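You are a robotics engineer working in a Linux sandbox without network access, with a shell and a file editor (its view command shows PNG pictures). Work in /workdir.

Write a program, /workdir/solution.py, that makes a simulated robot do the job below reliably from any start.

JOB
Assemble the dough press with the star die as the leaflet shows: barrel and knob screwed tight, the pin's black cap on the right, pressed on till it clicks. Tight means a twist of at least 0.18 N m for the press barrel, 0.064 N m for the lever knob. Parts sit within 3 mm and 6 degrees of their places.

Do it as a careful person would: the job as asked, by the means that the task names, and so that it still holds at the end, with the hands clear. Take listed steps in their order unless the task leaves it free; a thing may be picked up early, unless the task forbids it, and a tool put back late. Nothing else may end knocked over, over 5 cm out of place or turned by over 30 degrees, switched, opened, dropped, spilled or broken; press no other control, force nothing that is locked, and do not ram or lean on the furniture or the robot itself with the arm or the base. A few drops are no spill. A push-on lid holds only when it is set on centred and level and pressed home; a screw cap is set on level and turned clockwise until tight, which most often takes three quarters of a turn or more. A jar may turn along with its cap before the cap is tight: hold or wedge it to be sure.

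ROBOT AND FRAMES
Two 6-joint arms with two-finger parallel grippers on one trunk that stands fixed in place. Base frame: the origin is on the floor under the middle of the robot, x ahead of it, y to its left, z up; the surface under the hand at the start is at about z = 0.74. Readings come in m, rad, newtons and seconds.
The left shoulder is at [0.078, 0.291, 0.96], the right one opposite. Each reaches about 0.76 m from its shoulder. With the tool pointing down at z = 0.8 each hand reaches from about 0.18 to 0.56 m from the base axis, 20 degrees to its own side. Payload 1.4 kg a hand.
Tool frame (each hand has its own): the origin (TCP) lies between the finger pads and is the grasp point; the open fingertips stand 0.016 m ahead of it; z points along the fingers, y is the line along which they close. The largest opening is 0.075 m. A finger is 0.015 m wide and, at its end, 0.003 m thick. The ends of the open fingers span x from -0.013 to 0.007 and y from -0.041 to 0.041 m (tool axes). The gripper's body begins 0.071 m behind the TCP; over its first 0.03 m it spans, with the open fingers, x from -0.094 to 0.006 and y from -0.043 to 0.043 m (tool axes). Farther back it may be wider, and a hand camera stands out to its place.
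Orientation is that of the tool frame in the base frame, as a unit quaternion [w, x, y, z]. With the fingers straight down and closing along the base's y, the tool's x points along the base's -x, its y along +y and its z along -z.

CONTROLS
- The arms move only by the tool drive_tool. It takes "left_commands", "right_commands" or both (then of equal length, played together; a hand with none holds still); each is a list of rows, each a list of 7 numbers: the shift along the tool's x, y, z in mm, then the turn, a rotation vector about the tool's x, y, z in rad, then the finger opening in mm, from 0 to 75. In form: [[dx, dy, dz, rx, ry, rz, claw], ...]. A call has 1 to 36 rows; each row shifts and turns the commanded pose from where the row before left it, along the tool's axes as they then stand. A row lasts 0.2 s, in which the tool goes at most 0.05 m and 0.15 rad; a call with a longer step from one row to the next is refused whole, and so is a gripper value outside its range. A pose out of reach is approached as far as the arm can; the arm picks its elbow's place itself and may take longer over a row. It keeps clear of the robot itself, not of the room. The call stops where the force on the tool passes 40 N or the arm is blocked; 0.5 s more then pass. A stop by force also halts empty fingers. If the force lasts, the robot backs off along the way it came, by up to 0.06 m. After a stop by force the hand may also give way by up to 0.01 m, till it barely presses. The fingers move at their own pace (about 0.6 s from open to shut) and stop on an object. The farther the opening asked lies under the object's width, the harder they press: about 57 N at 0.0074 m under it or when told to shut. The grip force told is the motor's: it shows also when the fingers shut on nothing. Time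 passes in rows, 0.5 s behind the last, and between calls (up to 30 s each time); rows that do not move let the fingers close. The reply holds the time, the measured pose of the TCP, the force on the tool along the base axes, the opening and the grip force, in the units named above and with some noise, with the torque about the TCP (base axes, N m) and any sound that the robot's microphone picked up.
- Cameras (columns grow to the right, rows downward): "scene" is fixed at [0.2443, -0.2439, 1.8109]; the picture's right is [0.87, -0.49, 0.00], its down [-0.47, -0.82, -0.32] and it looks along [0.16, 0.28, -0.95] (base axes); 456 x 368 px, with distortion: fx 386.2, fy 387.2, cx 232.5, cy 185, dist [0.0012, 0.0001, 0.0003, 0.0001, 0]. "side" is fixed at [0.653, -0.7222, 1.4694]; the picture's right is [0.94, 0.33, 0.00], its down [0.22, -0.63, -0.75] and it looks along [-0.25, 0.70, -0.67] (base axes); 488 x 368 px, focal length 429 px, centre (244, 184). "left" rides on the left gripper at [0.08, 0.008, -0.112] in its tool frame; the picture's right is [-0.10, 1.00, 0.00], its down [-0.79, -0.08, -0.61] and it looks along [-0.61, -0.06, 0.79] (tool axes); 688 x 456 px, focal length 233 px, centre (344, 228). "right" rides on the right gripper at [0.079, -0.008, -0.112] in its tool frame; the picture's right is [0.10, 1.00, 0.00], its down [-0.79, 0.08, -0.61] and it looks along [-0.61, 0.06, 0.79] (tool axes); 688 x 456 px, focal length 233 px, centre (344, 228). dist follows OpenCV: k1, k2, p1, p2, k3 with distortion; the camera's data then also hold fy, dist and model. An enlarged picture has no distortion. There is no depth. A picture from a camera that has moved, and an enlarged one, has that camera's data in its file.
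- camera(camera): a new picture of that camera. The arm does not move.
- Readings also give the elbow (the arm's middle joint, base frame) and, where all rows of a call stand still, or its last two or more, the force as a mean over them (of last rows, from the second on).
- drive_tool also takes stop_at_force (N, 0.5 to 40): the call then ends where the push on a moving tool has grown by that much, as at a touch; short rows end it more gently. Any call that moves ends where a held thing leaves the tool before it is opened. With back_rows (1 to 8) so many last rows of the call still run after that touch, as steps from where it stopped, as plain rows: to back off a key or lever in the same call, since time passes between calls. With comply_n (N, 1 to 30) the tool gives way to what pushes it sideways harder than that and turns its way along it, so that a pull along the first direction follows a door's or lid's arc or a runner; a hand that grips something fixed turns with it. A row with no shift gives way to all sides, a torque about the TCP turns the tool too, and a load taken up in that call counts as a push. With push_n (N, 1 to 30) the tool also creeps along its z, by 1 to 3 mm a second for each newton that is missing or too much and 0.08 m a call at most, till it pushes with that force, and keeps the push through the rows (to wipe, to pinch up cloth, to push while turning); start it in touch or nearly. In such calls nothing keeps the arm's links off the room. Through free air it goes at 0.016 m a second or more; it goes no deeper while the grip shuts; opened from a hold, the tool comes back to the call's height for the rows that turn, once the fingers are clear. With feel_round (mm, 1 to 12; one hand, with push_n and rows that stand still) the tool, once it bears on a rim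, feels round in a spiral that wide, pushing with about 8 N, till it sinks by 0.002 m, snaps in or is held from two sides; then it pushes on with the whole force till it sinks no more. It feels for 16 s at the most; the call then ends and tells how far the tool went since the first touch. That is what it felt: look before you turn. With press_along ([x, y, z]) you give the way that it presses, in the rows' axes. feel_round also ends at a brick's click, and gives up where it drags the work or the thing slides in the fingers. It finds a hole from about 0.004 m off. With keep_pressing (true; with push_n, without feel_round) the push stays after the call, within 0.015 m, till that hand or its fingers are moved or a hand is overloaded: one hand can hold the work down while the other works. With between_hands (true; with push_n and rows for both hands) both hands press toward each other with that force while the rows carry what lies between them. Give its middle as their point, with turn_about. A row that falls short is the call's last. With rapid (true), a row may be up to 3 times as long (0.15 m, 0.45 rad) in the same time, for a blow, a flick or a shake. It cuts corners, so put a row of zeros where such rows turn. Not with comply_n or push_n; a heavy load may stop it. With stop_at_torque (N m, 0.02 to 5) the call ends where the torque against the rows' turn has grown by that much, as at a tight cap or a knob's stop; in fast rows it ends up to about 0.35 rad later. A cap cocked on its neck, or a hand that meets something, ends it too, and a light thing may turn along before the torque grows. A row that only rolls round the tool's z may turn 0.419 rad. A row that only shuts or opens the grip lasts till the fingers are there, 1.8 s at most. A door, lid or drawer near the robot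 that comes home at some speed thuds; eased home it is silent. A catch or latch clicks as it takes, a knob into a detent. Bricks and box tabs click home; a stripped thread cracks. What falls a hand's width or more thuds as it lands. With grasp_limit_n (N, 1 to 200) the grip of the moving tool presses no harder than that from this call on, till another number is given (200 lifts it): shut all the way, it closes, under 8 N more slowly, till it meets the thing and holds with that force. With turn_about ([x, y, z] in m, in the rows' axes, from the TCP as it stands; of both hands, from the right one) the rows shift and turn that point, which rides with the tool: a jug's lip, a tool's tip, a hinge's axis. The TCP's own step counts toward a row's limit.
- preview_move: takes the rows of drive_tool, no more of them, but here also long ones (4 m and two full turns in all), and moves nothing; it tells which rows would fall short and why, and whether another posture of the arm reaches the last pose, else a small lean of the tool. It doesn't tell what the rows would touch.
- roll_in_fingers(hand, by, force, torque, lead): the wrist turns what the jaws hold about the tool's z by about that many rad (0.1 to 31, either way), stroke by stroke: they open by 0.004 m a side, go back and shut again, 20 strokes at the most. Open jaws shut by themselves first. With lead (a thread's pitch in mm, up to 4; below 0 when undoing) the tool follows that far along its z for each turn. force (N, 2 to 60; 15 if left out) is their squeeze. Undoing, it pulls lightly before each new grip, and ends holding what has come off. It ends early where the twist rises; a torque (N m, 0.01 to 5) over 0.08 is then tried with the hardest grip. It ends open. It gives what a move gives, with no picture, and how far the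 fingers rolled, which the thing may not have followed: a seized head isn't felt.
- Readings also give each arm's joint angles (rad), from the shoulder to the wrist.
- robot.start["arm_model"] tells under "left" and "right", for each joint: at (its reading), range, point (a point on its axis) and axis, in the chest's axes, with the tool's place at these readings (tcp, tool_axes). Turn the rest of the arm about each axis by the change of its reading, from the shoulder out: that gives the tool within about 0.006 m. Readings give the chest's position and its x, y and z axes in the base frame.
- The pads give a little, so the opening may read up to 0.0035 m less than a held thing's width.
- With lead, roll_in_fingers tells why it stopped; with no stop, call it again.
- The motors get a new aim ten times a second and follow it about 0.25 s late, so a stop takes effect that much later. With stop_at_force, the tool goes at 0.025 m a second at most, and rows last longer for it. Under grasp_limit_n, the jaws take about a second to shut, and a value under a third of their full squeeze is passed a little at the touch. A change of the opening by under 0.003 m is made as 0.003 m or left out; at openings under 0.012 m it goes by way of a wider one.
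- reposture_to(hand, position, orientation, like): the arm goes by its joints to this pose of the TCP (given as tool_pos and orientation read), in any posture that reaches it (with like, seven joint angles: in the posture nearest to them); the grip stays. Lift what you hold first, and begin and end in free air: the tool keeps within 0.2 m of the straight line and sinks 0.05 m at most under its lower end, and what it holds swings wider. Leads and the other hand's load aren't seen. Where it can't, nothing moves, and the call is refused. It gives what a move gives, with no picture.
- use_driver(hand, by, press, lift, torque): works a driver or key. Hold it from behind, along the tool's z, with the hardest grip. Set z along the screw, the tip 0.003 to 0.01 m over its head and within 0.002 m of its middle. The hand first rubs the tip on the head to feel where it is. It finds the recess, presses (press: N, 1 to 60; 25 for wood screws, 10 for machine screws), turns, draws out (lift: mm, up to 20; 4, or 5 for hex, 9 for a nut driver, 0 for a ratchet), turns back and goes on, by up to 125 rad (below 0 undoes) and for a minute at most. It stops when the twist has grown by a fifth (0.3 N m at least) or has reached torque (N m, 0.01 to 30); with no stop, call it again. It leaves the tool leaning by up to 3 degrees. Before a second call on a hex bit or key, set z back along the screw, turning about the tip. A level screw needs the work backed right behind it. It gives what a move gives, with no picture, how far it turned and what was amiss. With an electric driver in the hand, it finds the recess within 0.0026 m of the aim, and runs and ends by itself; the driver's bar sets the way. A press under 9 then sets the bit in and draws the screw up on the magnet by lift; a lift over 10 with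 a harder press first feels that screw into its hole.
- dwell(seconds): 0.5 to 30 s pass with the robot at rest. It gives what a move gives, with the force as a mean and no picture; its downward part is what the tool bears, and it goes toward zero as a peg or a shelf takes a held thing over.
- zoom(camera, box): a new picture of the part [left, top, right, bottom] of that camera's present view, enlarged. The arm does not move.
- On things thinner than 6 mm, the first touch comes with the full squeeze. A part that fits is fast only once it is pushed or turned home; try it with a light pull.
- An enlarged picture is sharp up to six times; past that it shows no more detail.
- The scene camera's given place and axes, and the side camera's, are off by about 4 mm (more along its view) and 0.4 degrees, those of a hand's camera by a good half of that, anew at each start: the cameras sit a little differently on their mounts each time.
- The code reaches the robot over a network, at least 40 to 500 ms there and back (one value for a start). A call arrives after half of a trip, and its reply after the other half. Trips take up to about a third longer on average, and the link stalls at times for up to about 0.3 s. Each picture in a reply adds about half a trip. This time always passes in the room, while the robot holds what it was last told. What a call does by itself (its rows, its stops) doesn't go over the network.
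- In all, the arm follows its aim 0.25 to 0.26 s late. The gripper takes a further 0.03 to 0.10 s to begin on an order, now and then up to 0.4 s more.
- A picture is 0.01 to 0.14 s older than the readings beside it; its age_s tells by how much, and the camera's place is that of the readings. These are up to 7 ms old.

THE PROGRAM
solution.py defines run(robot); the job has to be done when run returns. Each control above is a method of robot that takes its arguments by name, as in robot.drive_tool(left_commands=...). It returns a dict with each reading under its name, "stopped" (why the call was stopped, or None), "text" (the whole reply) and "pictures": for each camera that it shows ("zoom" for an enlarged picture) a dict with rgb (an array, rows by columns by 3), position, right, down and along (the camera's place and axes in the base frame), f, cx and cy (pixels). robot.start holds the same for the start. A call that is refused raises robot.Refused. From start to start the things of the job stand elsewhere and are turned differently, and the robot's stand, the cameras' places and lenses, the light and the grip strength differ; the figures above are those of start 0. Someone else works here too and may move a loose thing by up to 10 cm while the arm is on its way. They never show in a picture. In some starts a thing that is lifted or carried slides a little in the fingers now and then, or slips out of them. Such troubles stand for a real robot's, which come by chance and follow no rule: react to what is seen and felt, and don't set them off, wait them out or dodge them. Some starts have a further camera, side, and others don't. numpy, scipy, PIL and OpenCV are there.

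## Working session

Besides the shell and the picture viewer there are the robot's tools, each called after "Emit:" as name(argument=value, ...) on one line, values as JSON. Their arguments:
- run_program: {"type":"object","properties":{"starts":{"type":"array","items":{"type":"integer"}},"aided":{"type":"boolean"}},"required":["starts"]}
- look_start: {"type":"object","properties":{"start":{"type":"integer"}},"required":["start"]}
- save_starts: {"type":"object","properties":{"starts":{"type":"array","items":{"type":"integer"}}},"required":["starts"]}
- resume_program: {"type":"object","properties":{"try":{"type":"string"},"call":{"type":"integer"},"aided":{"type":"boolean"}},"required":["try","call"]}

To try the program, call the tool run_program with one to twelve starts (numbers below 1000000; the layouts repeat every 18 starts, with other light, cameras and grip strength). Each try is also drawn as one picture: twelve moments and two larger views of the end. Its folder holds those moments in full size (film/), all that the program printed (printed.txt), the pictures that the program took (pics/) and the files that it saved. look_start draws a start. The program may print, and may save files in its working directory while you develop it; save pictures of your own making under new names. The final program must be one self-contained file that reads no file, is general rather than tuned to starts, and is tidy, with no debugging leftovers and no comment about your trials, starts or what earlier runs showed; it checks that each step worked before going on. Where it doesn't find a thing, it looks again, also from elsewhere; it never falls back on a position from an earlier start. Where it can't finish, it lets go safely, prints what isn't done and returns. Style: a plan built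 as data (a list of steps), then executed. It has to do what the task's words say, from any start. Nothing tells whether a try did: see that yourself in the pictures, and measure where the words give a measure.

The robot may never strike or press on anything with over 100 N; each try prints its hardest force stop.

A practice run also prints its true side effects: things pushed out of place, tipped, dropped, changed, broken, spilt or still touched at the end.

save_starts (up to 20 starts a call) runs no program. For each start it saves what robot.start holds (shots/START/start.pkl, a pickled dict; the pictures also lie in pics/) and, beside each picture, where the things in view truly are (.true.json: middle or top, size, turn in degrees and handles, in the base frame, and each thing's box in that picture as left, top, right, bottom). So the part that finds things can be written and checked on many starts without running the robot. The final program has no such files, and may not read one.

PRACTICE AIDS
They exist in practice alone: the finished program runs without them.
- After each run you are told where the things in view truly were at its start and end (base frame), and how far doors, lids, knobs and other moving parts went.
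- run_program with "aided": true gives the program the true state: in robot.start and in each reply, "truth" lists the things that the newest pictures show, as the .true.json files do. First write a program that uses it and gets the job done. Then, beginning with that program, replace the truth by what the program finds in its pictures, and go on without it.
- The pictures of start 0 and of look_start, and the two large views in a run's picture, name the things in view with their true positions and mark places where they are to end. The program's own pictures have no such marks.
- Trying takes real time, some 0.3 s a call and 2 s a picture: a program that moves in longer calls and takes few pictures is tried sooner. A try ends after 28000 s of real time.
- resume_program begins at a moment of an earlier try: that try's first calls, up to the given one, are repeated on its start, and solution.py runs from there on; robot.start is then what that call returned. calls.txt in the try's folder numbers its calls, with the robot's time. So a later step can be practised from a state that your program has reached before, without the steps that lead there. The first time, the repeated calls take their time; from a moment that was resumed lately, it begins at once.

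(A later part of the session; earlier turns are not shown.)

Emit:
run_program(starts=[68,69,70,71,72,73,74,65], aided=false)

```text
start 68: the program ran to its end; ended at 1295 s after 848 calls; force stops 0; side effects: none; picture: runs/047_start68/film.png
truly, at the start (base frame, m): 
truly, at the end (base frame, m): press stand middle [0.473, 0.125, 0.837], turned -106.0 degrees; catch dish middle [0.467, 0.125, 0.771], turned 105.0 degrees; press piston middle [0.465, 0.127, 0.87], turned 102.0 degrees; press lever middle [0.479, 0.123, 0.924], turned -106.0 degrees; pivot pin middle [0.548, 0.105, 0.919], turned 165.0 degrees; press barrel middle [0.466, 0.127, 0.849], turned -143.0 degrees; pin cap middle [0.54, 0.074, 0.919], turned -16.0 degrees; lever knob middle [0.412, 0.143, 0.947], turned 138.0 degrees; salt dough tub middle [0.358, -0.33, 0.771], turned -78.0 degrees; door lever middle [0.089, 0.572, 1.021], turned to -0.0 degrees (shut 0.0, open 40.0); pin block middle [0.431, 0.258, 0.762], turned -113.0 degrees; brown carton left bottom flap middle [0.323, -0.515, 0.748], turned to 0.0 degrees (shut 90.0, open 0.0); brown carton front bottom flap middle [0.319, -0.545, 0.742], turned to 0.0 degrees (shut 90.0, open 0.0); play colour box middle [0.483, -0.325, 0.765], turned -97.0 degrees; brown carton left wall middle [0.403, -0.515, 0.748], turned to 2.0 degrees (shut 90.0, open 0.0); noodle die middle [0.328, -0.1, 0.747], turned 90.0 degrees
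truly, parts that move: brown carton left bottom flap turns from 90 (shut) to 0 (open) degrees: 0 at the start, 0 to 0 on the way, 0 at the end; brown carton front bottom flap turns from 90 (shut) to 0 (open) degrees: 0 at the start, 0 to 0 on the way, 0 at the end; brown carton left wall turns from 90 (shut) to 0 (open) degrees: 2 at the start, 2 to 2 on the way, 2 at the end; brown carton left top flap turns from 90 (shut) to 0 (open) degrees: 0 at the start, 0 to 0 on the way, 0 at the end; door lever turns from 0 (shut) to 40 (open) degrees: -0 at the start, -0 to -0 on the way, -0 at the end
[285 458s] trouble with 'put the piston in the barrel': the piston is not where it was
[354 555s] trouble with 'lay the lever in the slot': the lever lies the other way round
[471 708s] trouble with 'press the cap on from the right till it clicks': the cap is not where it was
[495 754s] trouble with 'press the cap on from the right till it clicks': the cap is not where it was
end 848 1295s cpu 89

start 69: the program ran to its end; ended at 1075 s after 707 calls; force stops 0; side effects: none; picture: runs/047_start69/film.png
truly, at the start (base frame, m): press stand middle [0.505, 0.033, 0.837], turned -96.0 degrees; catch dish middle [0.274, 0.172, 0.751], turned -170.0 degrees; star die middle [0.327, 0.019, 0.747], turned 74.0 degrees; press piston middle [0.362, -0.107, 0.777], turned 90.0 degrees; press lever middle [0.387, 0.285, 0.756], turned 81.0 degrees; pivot pin middle [0.576, 0.145, 0.78], turned 97.0 degrees; press barrel middle [0.545, -0.099, 0.766], turned 151.0 degrees; pin cap middle [0.456, -0.221, 0.749], turned 176.0 degrees; lever knob middle [0.421, -0.076, 0.757], turned -6.0 degrees; noodle die middle [0.328, -0.2, 0.747], turned 90.0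 degrees; pin block middle [0.576, 0.145, 0.762], turned -83.0 degrees; door lever middle [0.089, 0.472, 1.021], turned to -0.0 degrees (shut 0.0, open 40.0); salt dough tub middle [0.358, -0.43, 0.771], turned -78.0 degrees
truly, at the end (base frame, m): press stand middle [0.493, 0.041, 0.837], turned -107.0 degrees; catch dish middle [0.488, 0.042, 0.771], turned -107.0 degrees; star die middle [0.487, 0.043, 0.825], turned 101.0 degrees; press piston middle [0.486, 0.043, 0.87], turned 115.0 degrees; press lever middle [0.498, 0.039, 0.924], turned -107.0 degrees; pivot pin middle [0.568, 0.02, 0.919], turned 163.0 degrees; press barrel middle [0.486, 0.043, 0.85], turned -126.0 degrees; pin cap middle [0.558, -0.011, 0.919], turned 163.0 degrees; lever knob middle [0.431, 0.06, 0.947], turned 66.0 degrees; door lever middle [0.089, 0.472, 1.021], turned to -0.0 degrees (shut 0.0, open 40.0); salt dough tub middle [0.358, -0.43, 0.771], turned -78.0 degrees; noodle die middle [0.328, -0.2, 0.747], turned 90.0 degrees; play colour box middle [0.483, -0.425, 0.765], turned -97.0 degrees; brown carton left bottom flap middle [0.323, -0.615, 0.748], turned to 0.0 degrees (shut 90.0, open 0.0); brown carton front bottom flap middle [0.319, -0.645, 0.742], turned to 0.0 degrees (shut 90.0, open 0.0); brown carton left wall middle [0.403, -0.615, 0.748], turned to 2.0 degrees (shut 90.0, open 0.0)
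truly, parts that move: door lever turns from 0 (shut) to 40 (open) degrees: -0 at the start, -0 to -0 on the way, -0 at the end; door turns from 0 (shut) to 100 (open) degrees: 0 at the start, 0 to 0 on the way, 0 at the end; brown carton left bottom flap turns from 90 (shut) to 0 (open) degrees: 0 at the start, 0 to 0 on the way, 0 at the end; brown carton front bottom flap turns from 90 (shut) to 0 (open) degrees: 0 at the start, 0 to 0 on the way, 0 at the end; brown carton left wall turns from 90 (shut) to 0 (open) degrees: 2 at the start, 2 to 2 on the way, 2 at the end; brown carton left top flap turns from 90 (shut) to 0 (open) degrees: 0 at the start, 0 to 0 on the way, 0 at the end
end 707 1075s cpu 55

start 70: the program ran to its end; ended at 1972 s after 1117 calls; force stops 0; side effects: none; picture: runs/047_start70/film.png
truly, at the start (base frame, m): press stand middle [0.61, 0.077, 0.837], turned -1.0 degrees; catch dish middle [0.489, 0.098, 0.751], turned 107.0 degrees; star die middle [0.474, -0.061, 0.747], turned 105.0 degrees; press piston middle [0.355, 0.04, 0.777], turned 30.0 degrees; press lever middle [0.546, 0.296, 0.756], turned -89.0 degrees; pivot pin middle [0.414, 0.129, 0.78], turned 101.0 degrees; press barrel middle [0.625, -0.156, 0.766], turned 106.0 degrees; pin cap middle [0.32, -0.188, 0.749], turned 132.0 degrees; lever knob middle [0.473, -0.149, 0.757], turned 31.0 degrees; pin block middle [0.414, 0.129, 0.762], turned -79.0 degrees; salt dough tub middle [0.408, -0.43, 0.771], turned -78.0 degrees; brown carton left bottom flap middle [0.373, -0.615, 0.748], turned to 0.0 degrees (shut 90.0, open 0.0); brown carton front bottom flap middle [0.369, -0.645, 0.742], turned to 0.0 degrees (shut 90.0, open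 0.0); brown carton left wall middle [0.453, -0.615, 0.748], turned to 2.0 degrees (shut 90.0, open 0.0); play colour box middle [0.533, -0.425, 0.765], turned -97.0 degrees; door lever middle [0.139, 0.472, 1.021], turned to -0.0 degrees (shut 0.0, open 40.0)
truly, at the end (base frame, m): press stand middle [0.442, 0.011, 0.837], turned -103.0 degrees; catch dish middle [0.434, 0.014, 0.771], turned 128.0 degrees; star die middle [0.434, 0.013, 0.825], turned 105.0 degrees; press piston middle [0.435, 0.014, 0.87], turned 26.0 degrees; press lever middle [0.447, 0.01, 0.924], turned -104.0 degrees; pivot pin middle [0.518, -0.005, 0.919], turned 166.0 degrees; press barrel middle [0.435, 0.013, 0.85], turned -79.0 degrees; pin cap middle [0.51, -0.036, 0.919], turned -13.0 degrees; lever knob middle [0.379, 0.027, 0.947], turned 92.0 degrees; door lever middle [0.139, 0.472, 1.021], turned to -0.0 degrees (shut 0.0, open 40.0); salt dough tub middle [0.408, -0.43, 0.771], turned -78.0 degrees; noodle die middle [0.378, -0.2, 0.747], turned 90.0 degrees; pin block middle [0.414, 0.131, 0.762], turned -80.0 degrees; door middle [-0.15, 0.472, 0.999], turned to 0.0 degrees (shut 0.0, open 100.0); play colour box middle [0.533, -0.425, 0.765], turned -97.0 degrees; brown carton left bottom flap middle [0.373, -0.615, 0.748], turned to 0.0 degrees (shut 90.0, open 0.0)
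truly, parts that move: brown carton left bottom flap turns from 90 (shut) to 0 (open) degrees: 0 at the start, 0 to 0 on the way, 0 at the end; brown carton front bottom flap turns from 90 (shut) to 0 (open) degrees: 0 at the start, 0 to 0 on the way, 0 at the end; brown carton left wall turns from 90 (shut) to 0 (open) degrees: 2 at the start, 2 to 2 on the way, 2 at the end; door lever turns from 0 (shut) to 40 (open) degrees: -0 at the start, -0 to -0 on the way, -0 at the end; door turns from 0 (shut) to 100 (open) degrees: 0 at the start, 0 to 0 on the way, 0 at the end; brown carton left top flap turns from 90 (shut) to 0 (open) degrees: 0 at the start, 0 to 0 on the way, 0 at the end
[34 34s] trouble with 'measure the hands against the stand': a place is out of reach
[51 66s] trouble with 'measure the hands against the stand': a place is out of reach
[86 132s] trouble with 'measure the hands against the stand': the right arm was stopped: stopped in row 6 (right hand): the arm was blocked; the commanded pose is now the measured one
[123 200s] trouble with 'measure the hands against the stand': the right arm was stopped: stopped in row 6 (right hand): the arm was blocked; the commanded pose is now the measured one
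[297 482s] trouble with 'set the barrel on the neck': the barrel is not where it was
[315 510s] trouble with 'set the barrel on the neck': no way to take the barrel
[457 866s] trouble with 'set the barrel on the neck': the stand does not get to a good place
[473 890s] trouble with 'set the barrel on the neck': no way to take the barrel
[576 1114s] trouble with 'set the barrel on the neck': the barrel is not where it was
end 1117 1972s cpu 336

start 71: the program ran to its end; ended at 1228 s after 694 calls; force stops 0; side effects: none; picture: runs/047_start71/film.png
truly, at the start (base frame, m): press stand middle [0.463, 0.119, 0.837], turned -83.0 degrees; catch dish middle [0.481, 0.355, 0.751], turned -21.0 degrees; star die middle [0.319, 0.006, 0.747], turned -142.0 degrees; press piston middle [0.488, -0.187, 0.777], turned -177.0 degrees; press lever middle [0.619, 0.291, 0.756], turned 15.0 degrees; pivot pin middle [0.509, 0.276, 0.78], turned 78.0 degrees; press barrel middle [0.522, -0.066, 0.766], turned 14.0 degrees; pin cap middle [0.447, -0.033, 0.749], turned -180.0 degrees; lever knob middle [0.389, -0.044, 0.757], turned 174.0 degrees; noodle die middle [0.328, -0.1, 0.747], turned 90.0 degrees; pin block middle [0.509, 0.276, 0.762], turned -102.0 degrees; salt dough tub middle [0.358, -0.33, 0.771], turned -78.0 degrees; play colour box middle [0.483, -0.325, 0.765], turned -97.0 degrees; door lever middle [0.089, 0.572, 1.021], turned to -0.0 degrees (shut 0.0, open 40.0)
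truly, at the end (base frame, m): press stand middle [0.473, 0.099, 0.837], turned -105.0 degrees; catch dish middle [0.468, 0.1, 0.771], turned -28.0 degrees; star die middle [0.466, 0.101, 0.825], turned -112.0 degrees; press piston middle [0.466, 0.101, 0.87], turned -150.0 degrees; press lever middle [0.479, 0.097, 0.924], turned -105.0 degrees; pivot pin middle [0.549, 0.08, 0.919], turned 165.0 degrees; press barrel middle [0.466, 0.1, 0.85], turned 123.0 degrees; pin cap middle [0.541, 0.049, 0.919], turned -15.0 degrees; lever knob middle [0.412, 0.115, 0.947], turned -112.0 degrees; salt dough tub middle [0.358, -0.33, 0.771], turned -78.0 degrees; door lever middle [0.089, 0.572, 1.021], turned to -0.0 degrees (shut 0.0, open 40.0); brown carton left bottom flap middle [0.323, -0.515, 0.748], turned to 0.0 degrees (shut 90.0, open 0.0); play colour box middle [0.483, -0.325, 0.765], turned -97.0 degrees; brown carton front bottom flap middle [0.319, -0.545, 0.742], turned to 0.0 degrees (shut 90.0, open 0.0); noodle die middle [0.328, -0.1, 0.747], turned 90.0 degrees; brown carton left wall middle [0.403, -0.515, 0.748], turned to 2.0 degrees (shut 90.0, open 0.0)
truly, parts that move: door lever turns from 0 (shut) to 40 (open) degrees: -0 at the start, -0 to -0 on the way, -0 at the end; brown carton left bottom flap turns from 90 (shut) to 0 (open) degrees: 0 at the start, 0 to 0 on the way, 0 at the end; brown carton front bottom flap turns from 90 (shut) to 0 (open) degrees: 0 at the start, 0 to 0 on the way, 0 at the end; brown carton left wall turns from 90 (shut) to 0 (open) degrees: 2 at the start, 2 to 2 on the way, 2 at the end; brown carton left top flap turns from 90 (shut) to 0 (open) degrees: 0 at the start, 0 to 0 on the way, 0 at the end
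end 694 1228s cpu 57

start 72: the program ran to its end; ended at 1065 s after 696 calls; force stops 0; side effects: none; picture: runs/047_start72/film.png
truly, at the start (base frame, m): press stand middle [0.488, 0.072, 0.837], turned -90.0 degrees; catch dish middle [0.634, 0.193, 0.751], turned 121.0 degrees; star die middle [0.325, -0.003, 0.747], turned 147.0 degrees; press piston middle [0.591, -0.231, 0.777], turned -70.0 degrees; press lever middle [0.308, 0.255, 0.756], turned 178.0 degrees; pivot pin middle [0.418, 0.215, 0.78], turned 63.0 degrees; press barrel middle [0.585, -0.085, 0.766], turned 24.0 degrees; pin cap middle [0.438, -0.214, 0.749], turned -80.0 degrees; lever knob middle [0.456, -0.069, 0.757], turned 126.0 degrees; salt dough tub middle [0.358, -0.38, 0.771], turned -78.0 degrees; pin block middle [0.418, 0.215, 0.762], turned -117.0 degrees; brown carton left bottom flap middle [0.323, -0.565, 0.748], turned to 0.0 degrees (shut 90.0, open 0.0); brown carton front bottom flap middle [0.319, -0.595, 0.742], turned to 0.0 degrees (shut 90.0, open 0.0); brown carton left wall middle [0.403, -0.565, 0.748], turned to 2.0 degrees (shut 90.0, open 0.0); play colour box middle [0.483, -0.375, 0.765], turned -97.0 degrees; brown carton middle [0.403, -0.595, 0.742], turned -90.0 degrees
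truly, at the end (base frame, m): press stand middle [0.471, 0.057, 0.837], turned -99.0 degrees; catch dish middle [0.465, 0.057, 0.771], turned 106.0 degrees; star die middle [0.464, 0.058, 0.825], turned -153.0 degrees; press piston middle [0.464, 0.059, 0.87], turned -52.0 degrees; press lever middle [0.477, 0.056, 0.924], turned -100.0 degrees; pivot pin middle [0.548, 0.046, 0.919], turned 172.0 degrees; press barrel middle [0.464, 0.058, 0.85], turned -138.0 degrees; pin cap middle [0.544, 0.014, 0.919], turned 176.0 degrees; lever knob middle [0.408, 0.068, 0.947], turned -169.0 degrees; door lever middle [0.089, 0.522, 1.021], turned to -0.0 degrees (shut 0.0, open 40.0); salt dough tub middle [0.358, -0.38, 0.771], turned -78.0 degrees; pin block middle [0.417, 0.215, 0.762], turned -117.0 degrees; noodle die middle [0.328, -0.15, 0.747], turned 90.0 degrees; play colour box middle [0.483, -0.375, 0.765], turned -97.0 degrees; brown carton left bottom flap middle [0.323, -0.565, 0.748], turned to 0.0 degrees (shut 90.0, open 0.0); brown carton front bottom flap middle [0.319, -0.595, 0.742], turned to 0.0 degrees (shut 90.0, open 0.0)
truly, parts that move: brown carton left bottom flap turns from 90 (shut) to 0 (open) degrees: 0 at the start, 0 to 0 on the way, 0 at the end; brown carton front bottom flap turns from 90 (shut) to 0 (open) degrees: 0 at the start, 0 to 0 on the way, 0 at the end; brown carton left wall turns from 90 (shut) to 0 (open) degrees: 2 at the start, 2 to 2 on the way, 2 at the end; door lever turns from 0 (shut) to 40 (open) degrees: -0 at the start, -0 to -0 on the way, -0 at the end; brown carton left top flap turns from 90 (shut) to 0 (open) degrees: 0 at the start, 0 to 0 on the way, 0 at the end; brown carton front top flap turns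 from 90 (shut) to 0 (open) degrees: 0 at the start, 0 to 0 on the way, 0 at the end
end 696 1065s cpu 53

start 73: the program ran to its end; ended at 1246 s after 665 calls; force stops 0; side effects: none; picture: runs/047_start73/film.png
truly, at the start (base frame, m): press stand middle [0.475, 0.034, 0.837], turned 99.0 degrees; catch dish middle [0.369, 0.203, 0.751], turned -66.0 degrees; star die middle [0.374, -0.11, 0.747], turned -88.0 degrees; press piston middle [0.279, -0.129, 0.777], turned -38.0 degrees; press lever middle [0.538, 0.266, 0.756], turned 66.0 degrees; pivot pin middle [0.526, 0.178, 0.78], turned 108.0 degrees; press barrel middle [0.596, -0.103, 0.766], turned -134.0 degrees; pin cap middle [0.547, -0.211, 0.749], turned 101.0 degrees; lever knob middle [0.437, -0.109, 0.757], turned -138.0 degrees; noodle die middle [0.328, -0.2, 0.747], turned 90.0 degrees; pin block middle [0.526, 0.178, 0.762], turned -72.0 degrees; salt dough tub middle [0.358, -0.43, 0.771], turned -78.0 degrees; play colour box middle [0.483, -0.425, 0.765], turned -97.0 degrees; door lever middle [0.088, 0.472, 1.021], turned to -0.0 degrees (shut 0.0, open 40.0)
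truly, at the end (base frame, m): press stand middle [0.453, 0.027, 0.837], turned -105.0 degrees; catch dish middle [0.447, 0.028, 0.771], turned -78.0 degrees; star die middle [0.446, 0.028, 0.825], turned -73.0 degrees; press piston middle [0.446, 0.029, 0.87], turned -10.0 degrees; press lever middle [0.459, 0.026, 0.924], turned -105.0 degrees; pivot pin middle [0.529, 0.009, 0.919], turned 165.0 degrees; press barrel middle [0.446, 0.029, 0.85], turned 135.0 degrees; pin cap middle [0.521, -0.022, 0.919], turned -15.0 degrees; lever knob middle [0.391, 0.043, 0.947], turned -78.0 degrees; door lever middle [0.088, 0.472, 1.021], turned to -0.0 degrees (shut 0.0, open 40.0); salt dough tub middle [0.358, -0.43, 0.771], turned -78.0 degrees; noodle die middle [0.328, -0.2, 0.747], turned 90.0 degrees; play colour box middle [0.483, -0.425, 0.765], turned -97.0 degrees; brown carton left bottom flap middle [0.323, -0.615, 0.748], turned to 0.0 degrees (shut 90.0, open 0.0); brown carton front bottom flap middle [0.319, -0.645, 0.742], turned to 0.0 degrees (shut 90.0, open 0.0); brown carton left wall middle [0.403, -0.615, 0.748], turned to 2.0 degrees (shut 90.0, open 0.0)
truly, parts that move: door lever turns from 0 (shut) to 40 (open) degrees: -0 at the start, -0 to -0 on the way, -0 at the end; door turns from 0 (shut) to 100 (open) degrees: 0 at the start, 0 to 0 on the way, 0 at the end; brown carton left bottom flap turns from 90 (shut) to 0 (open) degrees: 0 at the start, 0 to 0 on the way, 0 at the end; brown carton front bottom flap turns from 90 (shut) to 0 (open) degrees: 0 at the start, 0 to 0 on the way, 0 at the end; brown carton left wall turns from 90 (shut) to 0 (open) degrees: 2 at the start, 2 to 2 on the way, 2 at the end; brown carton left top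 flap turns from 90 (shut) to 0 (open) degrees: 0 at the start, 0 to 0 on the way, 0 at the end
end 665 1245s cpu 61

start 74: the program ran to its end; ended at 1343 s after 727 calls; force stops 0; side effects: none; picture: runs/047_start74/film.png
truly, at the start (base frame, m): press stand middle [0.55, -0.004, 0.837], turned -80.0 degrees; catch dish middle [0.351, 0.069, 0.751], turned 118.0 degrees; star die middle [0.347, -0.071, 0.747], turned -156.0 degrees; press piston middle [0.545, -0.242, 0.777], turned 45.0 degrees; press lever middle [0.465, 0.244, 0.756], turned 18.0 degrees; pivot pin middle [0.601, 0.148, 0.78], turned 118.0 degrees; press barrel middle [0.647, -0.137, 0.766], turned -109.0 degrees; pin cap middle [0.512, -0.161, 0.749], turned 43.0 degrees; lever knob middle [0.427, -0.135, 0.757], turned 18.0 degrees; noodle die middle [0.378, -0.2, 0.747], turned 90.0 degrees; salt dough tub middle [0.408, -0.43, 0.771], turned -78.0 degrees; pin block middle [0.601, 0.148, 0.762], turned -62.0 degrees; play colour box middle [0.533, -0.425, 0.765], turned -97.0 degrees
truly, at the end (base frame, m): press stand middle [0.495, 0.019, 0.837], turned -109.0 degrees; catch dish middle [0.49, 0.022, 0.771], turned 123.0 degrees; star die middle [0.488, 0.021, 0.825], turned -130.0 degrees; press piston middle [0.488, 0.022, 0.87], turned 82.0 degrees; press lever middle [0.5, 0.017, 0.924], turned -108.0 degrees; pivot pin middle [0.569, -0.005, 0.919], turned 161.0 degrees; press barrel middle [0.488, 0.021, 0.85], turned 160.0 degrees; pin cap middle [0.559, -0.035, 0.919], turned -19.0 degrees; lever knob middle [0.434, 0.04, 0.947], turned 89.0 degrees; salt dough tub middle [0.408, -0.43, 0.771], turned -78.0 degrees; noodle die middle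 [0.378, -0.2, 0.747], turned 90.0 degrees; door middle [-0.15, 0.472, 0.999], turned to 0.0 degrees (shut 0.0, open 100.0); play colour box middle [0.533, -0.425, 0.765], turned -97.0 degrees; brown carton left bottom flap middle [0.373, -0.615, 0.748], turned to 0.0 degrees (shut 90.0, open 0.0); brown carton front bottom flap middle [0.369, -0.645, 0.742], turned to 0.0 degrees (shut 90.0, open 0.0); brown carton left wall middle [0.453, -0.615, 0.748], turned to 2.0 degrees (shut 90.0, open 0.0)
truly, parts that move: door turns from 0 (shut) to 100 (open) degrees: 0 at the start, 0 to 0 on the way, 0 at the end; brown carton left bottom flap turns from 90 (shut) to 0 (open) degrees: 0 at the start, 0 to 0 on the way, 0 at the end; brown carton front bottom flap turns from 90 (shut) to 0 (open) degrees: 0 at the start, 0 to 0 on the way, 0 at the end; brown carton left wall turns from 90 (shut) to 0 (open) degrees: 2 at the start, 2 to 2 on the way, 2 at the end; brown carton left top flap turns from 90 (shut) to 0 (open) degrees: 0 at the start, 0 to 0 on the way, 0 at the end
end 727 1343s cpu 57

start 65: the program ran to its end; ended at 1066 s after 708 calls; force stops 0; side effects: none; picture: runs/047_start65/film.png
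truly, at the start (base frame, m): press stand middle [0.511, 0.023, 0.837], turned -84.0 degrees; catch dish middle [0.385, 0.173, 0.751], turned -62.0 degrees; star die middle [0.34, -0.063, 0.747], turned -60.0 degrees; press piston middle [0.564, -0.326, 0.777], turned 24.0 degrees; press lever middle [0.451, 0.299, 0.756], turned -49.0 degrees; pivot pin middle [0.484, 0.159, 0.78], turned 94.0 degrees; press barrel middle [0.591, -0.108, 0.766], turned 88.0 degrees; pin cap middle [0.418, -0.129, 0.749], turned 172.0 degrees; lever knob middle [0.506, -0.11, 0.757], turned -57.0 degrees; salt dough tub middle [0.408, -0.43, 0.771], turned -78.0 degrees; brown carton left bottom flap middle [0.373, -0.615, 0.748], turned to 0.0 degrees (shut 90.0, open 0.0); brown carton front bottom flap middle [0.369, -0.645, 0.742], turned to 0.0 degrees (shut 90.0, open 0.0); brown carton left wall middle [0.453, -0.615, 0.748], turned to 2.0 degrees (shut 90.0, open 0.0); play colour box middle [0.533, -0.425, 0.765], turned -97.0 degrees; pin block middle [0.484, 0.159, 0.762], turned -86.0 degrees; brown carton middle [0.453, -0.645, 0.742], turned -90.0 degrees
truly, at the end (base frame, m): press stand middle [0.444, 0.023, 0.837], turned -103.0 degrees; catch dish middle [0.437, 0.023, 0.771], turned -52.0 degrees; star die middle [0.436, 0.025, 0.825], turned -44.0 degrees; press piston middle [0.436, 0.025, 0.87], turned 67.0 degrees; press lever middle [0.449, 0.022, 0.924], turned -104.0 degrees; pivot pin middle [0.519, 0.007, 0.919], turned 167.0 degrees; press barrel middle [0.436, 0.025, 0.85], turned -80.0 degrees; pin cap middle [0.512, -0.025, 0.919], turned 167.0 degrees; lever knob middle [0.382, 0.039, 0.947], turned 19.0 degrees; door lever middle [0.139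, 0.472, 1.021], turned to -0.0 degrees (shut 0.0, open 40.0); salt dough tub middle [0.408, -0.43, 0.771], turned -78.0 degrees; noodle die middle [0.378, -0.2, 0.747], turned 90.0 degrees; door middle [-0.15, 0.472, 0.999], turned to 0.0 degrees (shut 0.0, open 100.0); play colour box middle [0.533, -0.425, 0.765], turned -97.0 degrees; pin block middle [0.484, 0.16, 0.762], turned -86.0 degrees; brown carton left bottom flap middle [0.373, -0.615, 0.748], turned to 0.0 degrees (shut 90.0, open 0.0)
truly, parts that move: brown carton left bottom flap turns from 90 (shut) to 0 (open) degrees: 0 at the start, 0 to 0 on the way, 0 at the end; brown carton front bottom flap turns from 90 (shut) to 0 (open) degrees: 0 at the start, 0 to 0 on the way, 0 at the end; brown carton left wall turns from 90 (shut) to 0 (open) degrees: 2 at the start, 2 to 2 on the way, 2 at the end; door lever turns from 0 (shut) to 40 (open) degrees: -0 at the start, -0 to -0 on the way, -0 at the end; door turns from 0 (shut) to 100 (open) degrees: 0 at the start, 0 to 0 on the way, 0 at the end; brown carton left top flap turns from 90 (shut) to 0 (open) degrees: 0 at the start, 0 to 0 on the way, 0 at the end; brown carton front top flap turns from 90 (shut) to 0 (open) degrees: 0 at the start, 0 to 0 on the way, 0 at the end
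[328 478s] trouble with 'push the pin in from the left': no way to hold the post
end 708 1066s cpu 57
```

```bash
cd /workdir; ls runs | tail -12; for s in 68 69 70 71 72 73 74 65; do echo "== $s"; grep -E "trouble|not done|snap|stiff" runs/047_start$s/log.txt | cut -c1-200 | head -30; done
```

```text
045_start62
045_start64
045_start66
046_start58
047_start65
047_start68
047_start69
047_start70
047_start71
047_start72
047_start73
047_start74
== 68
[285 458s] PRINT trouble with 'put the piston in the barrel': the piston is not where it was
[354 555s] PRINT trouble with 'lay the lever in the slot': the lever lies the other way round
[471 708s] PRINT trouble with 'press the cap on from the right till it clicks': the cap is not where it was
[495 754s] PRINT trouble with 'press the cap on from the right till it clicks': the cap is not where it was
[565 852s]   text: heard: snap
== 69
[440 642s]   text: heard: snap
== 70
[34 34s] PRINT trouble with 'measure the hands against the stand': a place is out of reach
[51 66s] PRINT trouble with 'measure the hands against the stand': a place is out of reach
[86 132s] PRINT trouble with 'measure the hands against the stand': the right arm was stopped: stopped in row 6 (right hand): the arm was blocked; the commanded pose is now the measured one
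[123 200s] PRINT trouble with 'measure the hands against the stand': the right arm was stopped: stopped in row 6 (right hand): the arm was blocked; the commanded pose is now the measured one
[297 482s] PRINT trouble with 'set the barrel on the neck': the barrel is not where it was
[315 510s] PRINT trouble with 'set the barrel on the neck': no way to take the barrel
[457 866s] PRINT trouble with 'set the barrel on the neck': the stand does not get to a good place
[473 890s] PRINT trouble with 'set the barrel on the neck': no way to take the barrel
[576 1114s] PRINT trouble with 'set the barrel on the neck': the barrel is not where it was
[871 1557s]   text: heard: snap
== 71
[449 764s]   text: heard: snap
== 72
[439 641s]   text: heard: snap
== 73
[420 758s]   text: heard: snap
== 74
[422 763s]   text: heard: snap
== 65
[328 478s] PRINT trouble with 'push the pin in from the left': no way to hold the post
[443 632s]   text: heard: snap
```

```bash
cd /workdir; ls runs/047_start70; cat tools/lg.sh; cat tools/endchk.py; wc -l src/*
```

```text
calls.txt
cp_0.pkl
cp_1087.pkl
cp_1110.pkl
cp_1113.pkl
cp_1116.pkl
cp_130.pkl
cp_173.pkl
cp_227.pkl
cp_23.pkl
cp_266.pkl
cp_293.pkl
cp_306.pkl
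cp_40.pkl
cp_464.pkl
cp_516.pkl
cp_57.pkl
cp_586.pkl
cp_644.pkl
cp_709.pkl
cp_743.pkl
cp_789.pkl
cp_840.pkl
cp_875.pkl
cp_917.pkl
cp_93.pkl
film
film.png
fits
log.txt
moves.txt
pics
printed.txt
solution.py
start.pkl
tp_123.pkl
tp_297.pkl
tp_315.pkl
tp_34.pkl
tp_457.pkl
tp_473.pkl
tp_51.pkl
tp_546.pkl
tp_576.pkl
tp_86.pkl
#!/bin/bash
# lg.sh run from to [f]   log between calls; with f also good fits
awk -v a=$2 -v b=$3 '{n=substr($1,2)+0; if(n>=a&&n<=b) print}' /workdir/runs/$1/log.txt | if [ -z "$4" ]; then grep -v -E "fit [0-9]+_[a-z_-]+ ok|locate$"; else grep -v "locate$" | sed -E 's/ sd \[[^]]*\]//'; fi | grep -v "PRINT done" | sed -E 's/ +/ /g; s/\[ /[/g; s/ \]/]/g; s/ -> None//' | cut -c1-190
import sys,numpy as np
W={'dish':(0,-7,31),'die':(0,-7.8,85.5),'piston':(0,-7.8,130),'lever':(0,5.8,184),'pin':(-1,77.8,179.5),'barrel':(0,-7.8,109.5),'cap':(29.5,77.8,179.5),'knob':(0,-64,207)}
for line in sys.stdin:
    w=line.split()
    if not w: continue
    v=list(map(float,w[1:])); x,y,a=v[:3]; a=np.radians(a); c,s=np.cos(a),np.sin(a); out=[]
    for (n,t),p in zip(W.items(),np.reshape(v[3:],(-1,3))):
        dx,dy=p[0]-x,p[1]-y; q=np.array([c*dx+s*dy,c*dy-s*dx,p[2]-740]); out.append(f'{n} {np.linalg.norm(q-t):.1f}')
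    print(w[0],*out,sep=' | ')
   116 src/a_head.py
    52 src/b_kin.py
   173 src/c_shapes.py
   143 src/d_parts.py
   258 src/e_vision.py
   224 src/f_arms.py
   322 src/g_cell.py
   297 src/h_survey.py
   234 src/i_grips.py
   168 src/j_handle.py
   227 src/k_stand.py
   472 src/l_steps.py
    99 src/m_plan.py
  2785 total
```

```bash
cd /workdir; tools/lg.sh 047_start70 0 175 | head -150; cat src/k_stand.py
```

```text
[0 0s] STEP 0 find the stand cpu 0
[23 8s] STEP 1 measure the hands against the stand cpu 3
[34 34s] TROUBLE a place is out of reach travel<measure_hand<calibrate
[34 34s] PRINT trouble with 'measure the hands against the stand': a place is out of reach
[40 44s] survey .. 
[40 44s] STEP 1 measure the hands against the stand cpu 5
[51 66s] TROUBLE a place is out of reach travel<measure_hand<calibrate
[51 66s] PRINT trouble with 'measure the hands against the stand': a place is out of reach
[57 77s] survey .. 
[57 77s] STEP 1 measure the hands against the stand cpu 8
[86 132s] STOP drive_tool stopped in row 6 (right hand): the arm was blocked; the commanded pose is now the measured one
[86 132s] TROUBLE the right arm was stopped: stopped in row 6 (right hand): the arm was blocked; the commanded pose is now the measured one move<go<travel<measure_hand<calibrate
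[86 132s] PRINT trouble with 'measure the hands against the stand': the right arm was stopped: stopped in row 6 (right hand): the arm was blocked; the commanded pose is now the measured one
[93 143s] survey .. 
[93 143s] STEP 1 measure the hands against the stand cpu 13
[123 200s] STOP drive_tool stopped in row 6 (right hand): the arm was blocked; the commanded pose is now the measured one
[123 200s] TROUBLE the right arm was stopped: stopped in row 6 (right hand): the arm was blocked; the commanded pose is now the measured one move<go<travel<measure_hand<calibrate
[123 200s] PRINT trouble with 'measure the hands against the stand': the right arm was stopped: stopped in row 6 (right hand): the arm was blocked; the commanded pose is now the measured one
[130 210s] survey .. 
[130 210s] STEP 1 measure the hands against the stand cpu 17
[150 250s] LAG left off 9 [13. 44. -89. 63. -2. -20.] [[0.0, 0.0, 0.0, 0.0, 0.0, 0.0], [5.0, 12.0, 9.0, 8.0, 6.0, 6.0]] travel
[163 277s] LAG right off 12 [4. -15. -12. -10. -10. 8.] [[0.0, 0.0, 0.0, 0.0, 0.0, 0.0], [5.0, 12.0, 9.0, 8.0, 6.0, 6.0]] travel
[164 277s] fit 0132_stand BAD sup 0.06 cov 0.25 n 849 f 581 moved [0.9 0.7 1.6 0.1 -0.1 -0.] sd [0.9 0.6 0.5 0.2 0.3 0.3] sight
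[164 277s] fit 0133_stand BAD sup 0.13 cov 0.25 n 876 f 581 moved [-5.4 8.1 -3.7 0.2 0.5 0.3] sd [1. 0.6 0.4 0.2 0.3 0.5] sight
[165 277s] fit 0134_stand BAD sup 0.16 cov 0.41 n 760 f 520 moved [1. 1. 2. 0.6 0.1 -0.3] sd [0.9 0.5 0.4 0.2 0.2 0.3] sight
[165 277s] fit 0135_stand BAD sup 0.25 cov 0.43 n 763 f 520 moved [-1.7 9.3 3.2 0.8 0.4 -1.] sd [1.1 0.5 0.4 0.2 0.2 0.6] sight
[165 277s] fit 0136_stand BAD sup 0.37 cov 0.59 n 698 f 520 moved [13.1 18.4 11.9 1.5 -0.6 -0.5] sd [0.7 0.2 0.2 0.2 0.3 0.3] sight
[165 277s] fit 0137_stand BAD sup 0.33 cov 0.57 n 729 f 520 moved [13.1 18.4 10.9 2.1 -1.6 -0.5] sd [0.7 0.2 0.2 0.2 0.3 0.3] sight
[165 277s] fit 0138_stand BAD sup 0.16 cov 0.32 n 781 f 520 moved [4.2 -23.1 -7.4 -0.8 -0.6 -0.6] sd [1.5 0.6 0.5 0.3 0.4 0.7] sight
[165 277s] fit 0139_stand BAD sup 0.37 cov 0.60 n 694 f 520 moved [13.6 18.3 12.1 1.2 -0.1 -0.2] sd [0.7 0.2 0.2 0.1 0.3 0.3] sight
[167 282s] fit 0141_stand BAD sup 0.18 cov 0.62 n 690 f 420 moved [-5.6 3.1 -4.4 -0.4 0.3 0.9] sd [0.5 1.3 0.5 0.3 0.2 0.3] sight
[167 282s] fit 0142_stand BAD sup 0.28 cov 0.60 n 662 f 420 moved [-4.3 -5.4 -4.8 0.1 1.2 5.3] sd [0.6 1.2 0.5 0.3 0.2 0.3] sight
[168 282s] fit 0143_stand BAD sup 0.18 cov 0.62 n 668 f 407 moved [-5.8 1.9 -4.4 -0.4 0.1 0.6] sd [0.6 1.3 0.5 0.3 0.2 0.3] sight
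[168 282s] fit 0144_stand BAD sup 0.28 cov 0.61 n 640 f 407 moved [-4.5 -4.9 -4.7 0.1 1. 4.8] sd [0.7 1.3 0.5 0.3 0.2 0.3] sight
[173 290s] STEP 2 find the parts cpu 24
[173 290s] STEP 3 set the stand where both hands reach it cpu 24
[175 290s] plan_haul die -> <die right hold 3 mark 0.64 rest (array([410., -300., 740.]), 0)> 


# ---------------------------------------------------------------- measuring the hands, and setting the stand right

def measure_hand(cell, arm):
    """A hand looks at the stand from postures that differ widely, until it finds it where it expects it."""
    tools, joints = viewpoints(cell, arm, carry(cell.stand, (0, 10, 70)))
    if not len(tools):
        return
    taken = [np.median(joints, 0) + 0.1 * cell.troubles * cell.random.normal(size=6)]
    for count, choose in enumerate([np.argmin] + [np.argmax] * 5):
        index = choose(cdist(joints, taken).min(1))
        taken.append(joints[index])
        cell.travel(arm, tools[index])
        expected = invert(cell.stand) @ arm.tool
        found = invert(cell.see_stand(arm, widely=True)) @ arm.tool
        if count >= 2 and np.linalg.norm((found - expected)[:3, 3]) < 5:
            break


def calibrate(cell):
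    """Measures both hands against the stand, and once more if that has been moved meanwhile."""
    at = cell.stand
    for _ in range(2):
        cell.calibration.begin(at)
        for arm in cell.arms.values():
            measure_hand(cell, arm)
        clear_hands(cell)
        before, at = at, Scan(cell).locate("stand")
        if at is None or is_near("stand", at, before):
            return


STAND_LIFT, STAND_WEIGHT, STAND_MIDDLE = 14.0, 3.5, np.array([0, 28, 45])


def placing(at):
    return np.array([at[0, 3], at[1, 3], yaw_of(at)])


def awkwardness(places):
    """How ill a place of the stand (x, y, yaw) suits the left hand with the pin and the right one with the post."""
    x, y, yaw = np.moveaxis(places, -1, 0)
    turned = wrap(yaw + 105 * DEG) / DEG
    return ((x - 470) / 65) ** 2 + ((y - 45) / 100) ** 2 + (turned / np.where(turned > 0, 11, 18)) ** 2


def discomfort(cell, places):
    """The awkwardness of some places of the stand, with more where it crowds tall things or has them before its front."""
    cost = awkwardness(places)
    for name, weight in (("pin", 2.0), ("barrel", 0.8), ("piston", 0.5)):
        if name in cell.loose:
            middle = Body(SHAPES[name], cell.loose[name]).corners().mean(0)
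            x, y = np.moveaxis(middle[:2] - places[..., :2], -1, 0)
            cos, sin = np.cos(places[..., 2]), np.sin(places[..., 2])
            for spot, radius in (((0, -160), 110), ((0, 60), 150)):
                distance = np.hypot(cos * x + sin * y - spot[0], cos * y - sin * x - spot[1])
                cost = cost + 3 * weight * np.maximum(1 - distance / radius, 0)
    return cost


def footprint_gaps(places, points):
    """The free space between the stand's base at some places and the nearest of some points."""
    x, y = np.moveaxis(points[:, :2] - places[..., None, :2], -1, 0)
    cos, sin = np.cos(places[..., 2:]), np.sin(places[..., 2:])
    across, along = np.abs(cos * x + sin * y) - BASE_HALF[0], np.abs(cos * y - sin * x) - BASE_HALF[1]
    return (np.hypot(np.maximum(across, 0), np.maximum(along, 0)) + np.minimum(np.maximum(across, along), 0)).min(-1)


def ground_plan(body):
    return np.unique((body.balls()[:, :2] / 8).round(), axis=0) * 8


def works_with_stand_at(cell, place, plan):
    now = cell.calibration.state[42:].copy()
    cell.calibration.state[42:] = place
    works = bool(plan())
    cell.calibration.state[42:] = now
    return works


def is_cut_off(cell, name, place):
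    """Whether a loose part can be taken now, but not with the stand at another place."""
    def can_take():
        return pick_stances(cell, name).marks.max() > 0.3

    return can_take() and not works_with_stand_at(cell, place, can_take)


def stand_routes(cell, plan):
    """Ways to shift the stand just above the table, the best first, each with the loose parts that are in its way.

    Given a planning function, they end only where that finds a way.
    """
    start = placing(cell.stand)
    plans = {name: ground_plan(Body(SHAPES[name], at)) for name, at in cell.loose.items() if name != "pin" or at[2, 2] < 0.9}
    movable = {name: points for name, points in plans.items() if name in SEATS}
    rim = GRID[(cell.inland > 0) & (cell.inland <= 5)][::4]
    fixed = np.concatenate([points for name, points in plans.items() if name not in SEATS] + [rim[:, :2]]
                           + [ground_plan(body) for body in cell.clutter] + [np.c_[cell.backdrop.foot, GRID[0, :, 1]][::3]])
    fixed = fixed[np.linalg.norm(fixed - start[:2], axis=1) < 420]

    def costs(paths):
        def short(points):
            gaps = footprint_gaps(paths, points)
            least = min(footprint_gaps(start, points) - 1, 12)
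            return np.maximum(np.maximum(least - gaps.min(1), 24 - gaps[:, -1]), 0)

        blocking = {name: short(points) > 0 for name, points in movable.items()}
        length = np.linalg.norm(np.diff(paths, axis=1) * [1, 1, 100], axis=2).sum(1)
        return discomfort(cell, paths[:, -1]) + 0.4 * short(fixed) + sum(blocking.values()) + 0.002 * length, blocking

    goals = np.array(list(itertools.product(range(430, 521, 10), range(-50, 121, 10), np.arange(-113, -100, 4) * DEG)))
    goals = goals[np.argsort(costs(goals[:, None])[0])]
    goals = itertools.islice((goal for goal in goals[:600:13] if works_with_stand_at(cell, goal, plan)), 4) if plan else goals[:60:3]
    routes = []
    for goal in goals:
        turned = wrap(goal[2] - start[2])
        for angle in [turned, turned - 2 * np.pi * np.sign(turned)] if abs(turned) > 2.2 else [turned]:
            paths = swerving_paths(cell, start, np.r_[goal[:2], start[2] + angle])
            cost, blocking = costs(paths)
            best = cost.argmin()
            routes.append((cost[best], paths[best], [name for name in blocking if blocking[name][best]]))
    return sorted(routes, key=lambda route: route[0])


def swerving_paths(cell, start, goal, count=120):
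    """Random paths between two places of the stand: a shift, a shift with the turn, and another shift."""
    knots = start + np.sort(cell.random.random((count, 2, 1)), 1) * (goal - start)
    knots += cell.random.normal(0, 45, (count, 1, 3)) + cell.random.normal(0, 15, (count, 2, 3))
    knots[0], knots[..., 2] = (start, goal), (start[2], goal[2])
    corners = np.broadcast_arrays(start, knots[:, 0], knots[:, 1], goal)
    pieces = [np.linspace(a, b, steps + 1, axis=1)[:, 1:] for a, b, steps in zip(corners, corners[1:], (4, 14, 4))]
    return np.concatenate([corners[0][:, None]] + pieces, 1)


def first_leg(cell, path):
    """The arm, the hold and the piece of a path with which the fewest and easiest carries of the stand begin."""
    handling = HANDLING["stand"]
    tools = np.array([on_table(*place) for place in path])[None] @ handling.holds[:, None]
    back, riders = -handling.lift * tools[..., :3, 2].reshape(-1, 3), [Body(SHAPES[name], at) for name, at in cell.mounted.items()]
    hands = np.concatenate([carry_balls(handling.holds @ shift(z=-z), hand_balls(handling.wide)) for z in (0, handling.lift / 2)], 1)
    free = np.array([all(rider.gaps(hand).min() > 4 for rider in riders) for hand in hands])
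    marks = np.concatenate([rate_stances(cell, arm, tools, back, handling.wide, ["stand", *cell.mounted], len(path))
                            * free[:, None] * (not arm.part) for arm in cell.arms.values()])
    dislike, effort, leg = np.tile(handling.dislike, 2), np.zeros(len(path)), None
    for first in range(len(path) - 2, -1, -1):
        worst = np.minimum.accumulate(marks[:, first:], 1)[:, 1:]
        efforts = np.where(worst > 0.4, 2 - worst + dislike[:, None] + effort[first + 1:], np.inf)
        effort[first], leg = efforts.min(), np.unravel_index(efforts.argmin(), efforts.shape)
    if np.isinf(effort[0]):
        return None
    arm, hold = divmod(leg[0], len(handling.holds))
    return list(cell.arms.values())[arm], hold, path[:leg[1] + 2]


def carry_stand(cell, arm, hold, path):
    handling = HANDLING["stand"]
    relative = handling.holds[hold]
    arm.claw = arm.opening = handling.wide
    approach(cell, arm, cell.stand @ relative @ shift(z=-handling.lift))
    at = close_on(cell, arm, "stand", relative, lambda: cell.see_stand(arm))
    take_on(arm, "stand", hold, at, relative)
    grip = invert(at) @ arm.tool @ shift(y=-(invert(at @ relative) @ arm.tool)[1, 3])
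    lifted = arm.joints_for(np.array([shift(z=STAND_LIFT) @ on_table(*place) @ grip for place in path]))
    landed = arm.joints_for(on_table(*path[-1]) @ grip)
    postures = np.r_[eased(arm.hand, np.r_[[arm.joints], lifted[:1]], 5), eased(arm.hand, lifted, 11),
                     eased(arm.hand, np.r_[lifted[-1:], [landed]], 4)]
    bearing = np.array([arm.strain(joints, STAND_WEIGHT * EZ, carry(invert(grip), STAND_MIDDLE)) for joints in postures])
    bearing[[0, 1, -2, -1]] *= [[0.3], [0.7], [0.5], [0]]
    stopped = cell.drive({arm: arm.lead(postures)[0][1:] + bearing})
    now = arm.tool @ invert(grip)
    cell.calibration.set_stand(on_table(*placing(now)), 6.0)
    if "lever" in cell.mounted and "pin" not in cell.mounted:
        cell.doubted.add("lever")
    arm.exit = carry(arm.tool, -handling.lift * EZ)
    let_go(cell, arm, handling.wide)
    if stopped:
        raise Trouble(f"the {arm.hand} arm was stopped: {stopped}")
    cell.see_stand(arm)


def place_stand(cell, plan=None, bearable=1.0):
    """Turns and shifts the stand to where both hands can work on it, and where a planning function finds a way."""
    for _ in range(10):
        find(cell, "stand")
        now = discomfort(cell, placing(cell.stand)) if not plan or plan() else np.inf
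        routes = stand_routes(cell, plan) if now > bearable else []
        if not routes or now < min(discomfort(cell, routes[0][1][-1]) + 0.5, routes[0][0] + 1):
            return
        legs = ((first_leg(cell, path), path, blocking) for _, path, blocking in routes[:8])
        leg, path, blocking = next((found for found in legs if found[0]), (None, None, None))
        holding = any(arm.part for arm in cell.arms.values())
        if leg is None and not holding:
            raise Trouble("no way to carry the stand")
        if leg:
            blocking += [name for name in SEATS if name in cell.loose and is_cut_off(cell, name, path[-1])]
        if holding and (leg is None or blocking):
            empty_hands(cell)
        elif blocking:
            clear_away(cell, blocking[0], [Body(SHAPES["stand"][:1], on_table(*place)) for place in path[::2]])
        else:
            carry_stand(cell, *leg)
    raise Trouble("the stand does not get to a good place")


def clear_away(cell, name, spaces):
    cell.reserved = spaces
    try:
        set_aside(cell, name)
    finally:
        cell.reserved = []


def make_room(cell, plan):
    """Moves whatever keeps a planning function from finding a way: a held part, a loose one or the stand."""
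    empty_hands(cell)
    if plan():
        return
    for name, at in [(name, at) for name, at in cell.loose.items() if name in SEATS]:
        cell.loose[name] = shift(z=-1000) @ at
        helps = plan()
        cell.loose[name] = at
        if helps:
            clear_away(cell, name, [Body([Turned("white", [(0, 0), (70, 0), (70, 60), (0, 60)])], on_table(*at[:2, 3]))])
            return
    place_stand(cell, plan)
```

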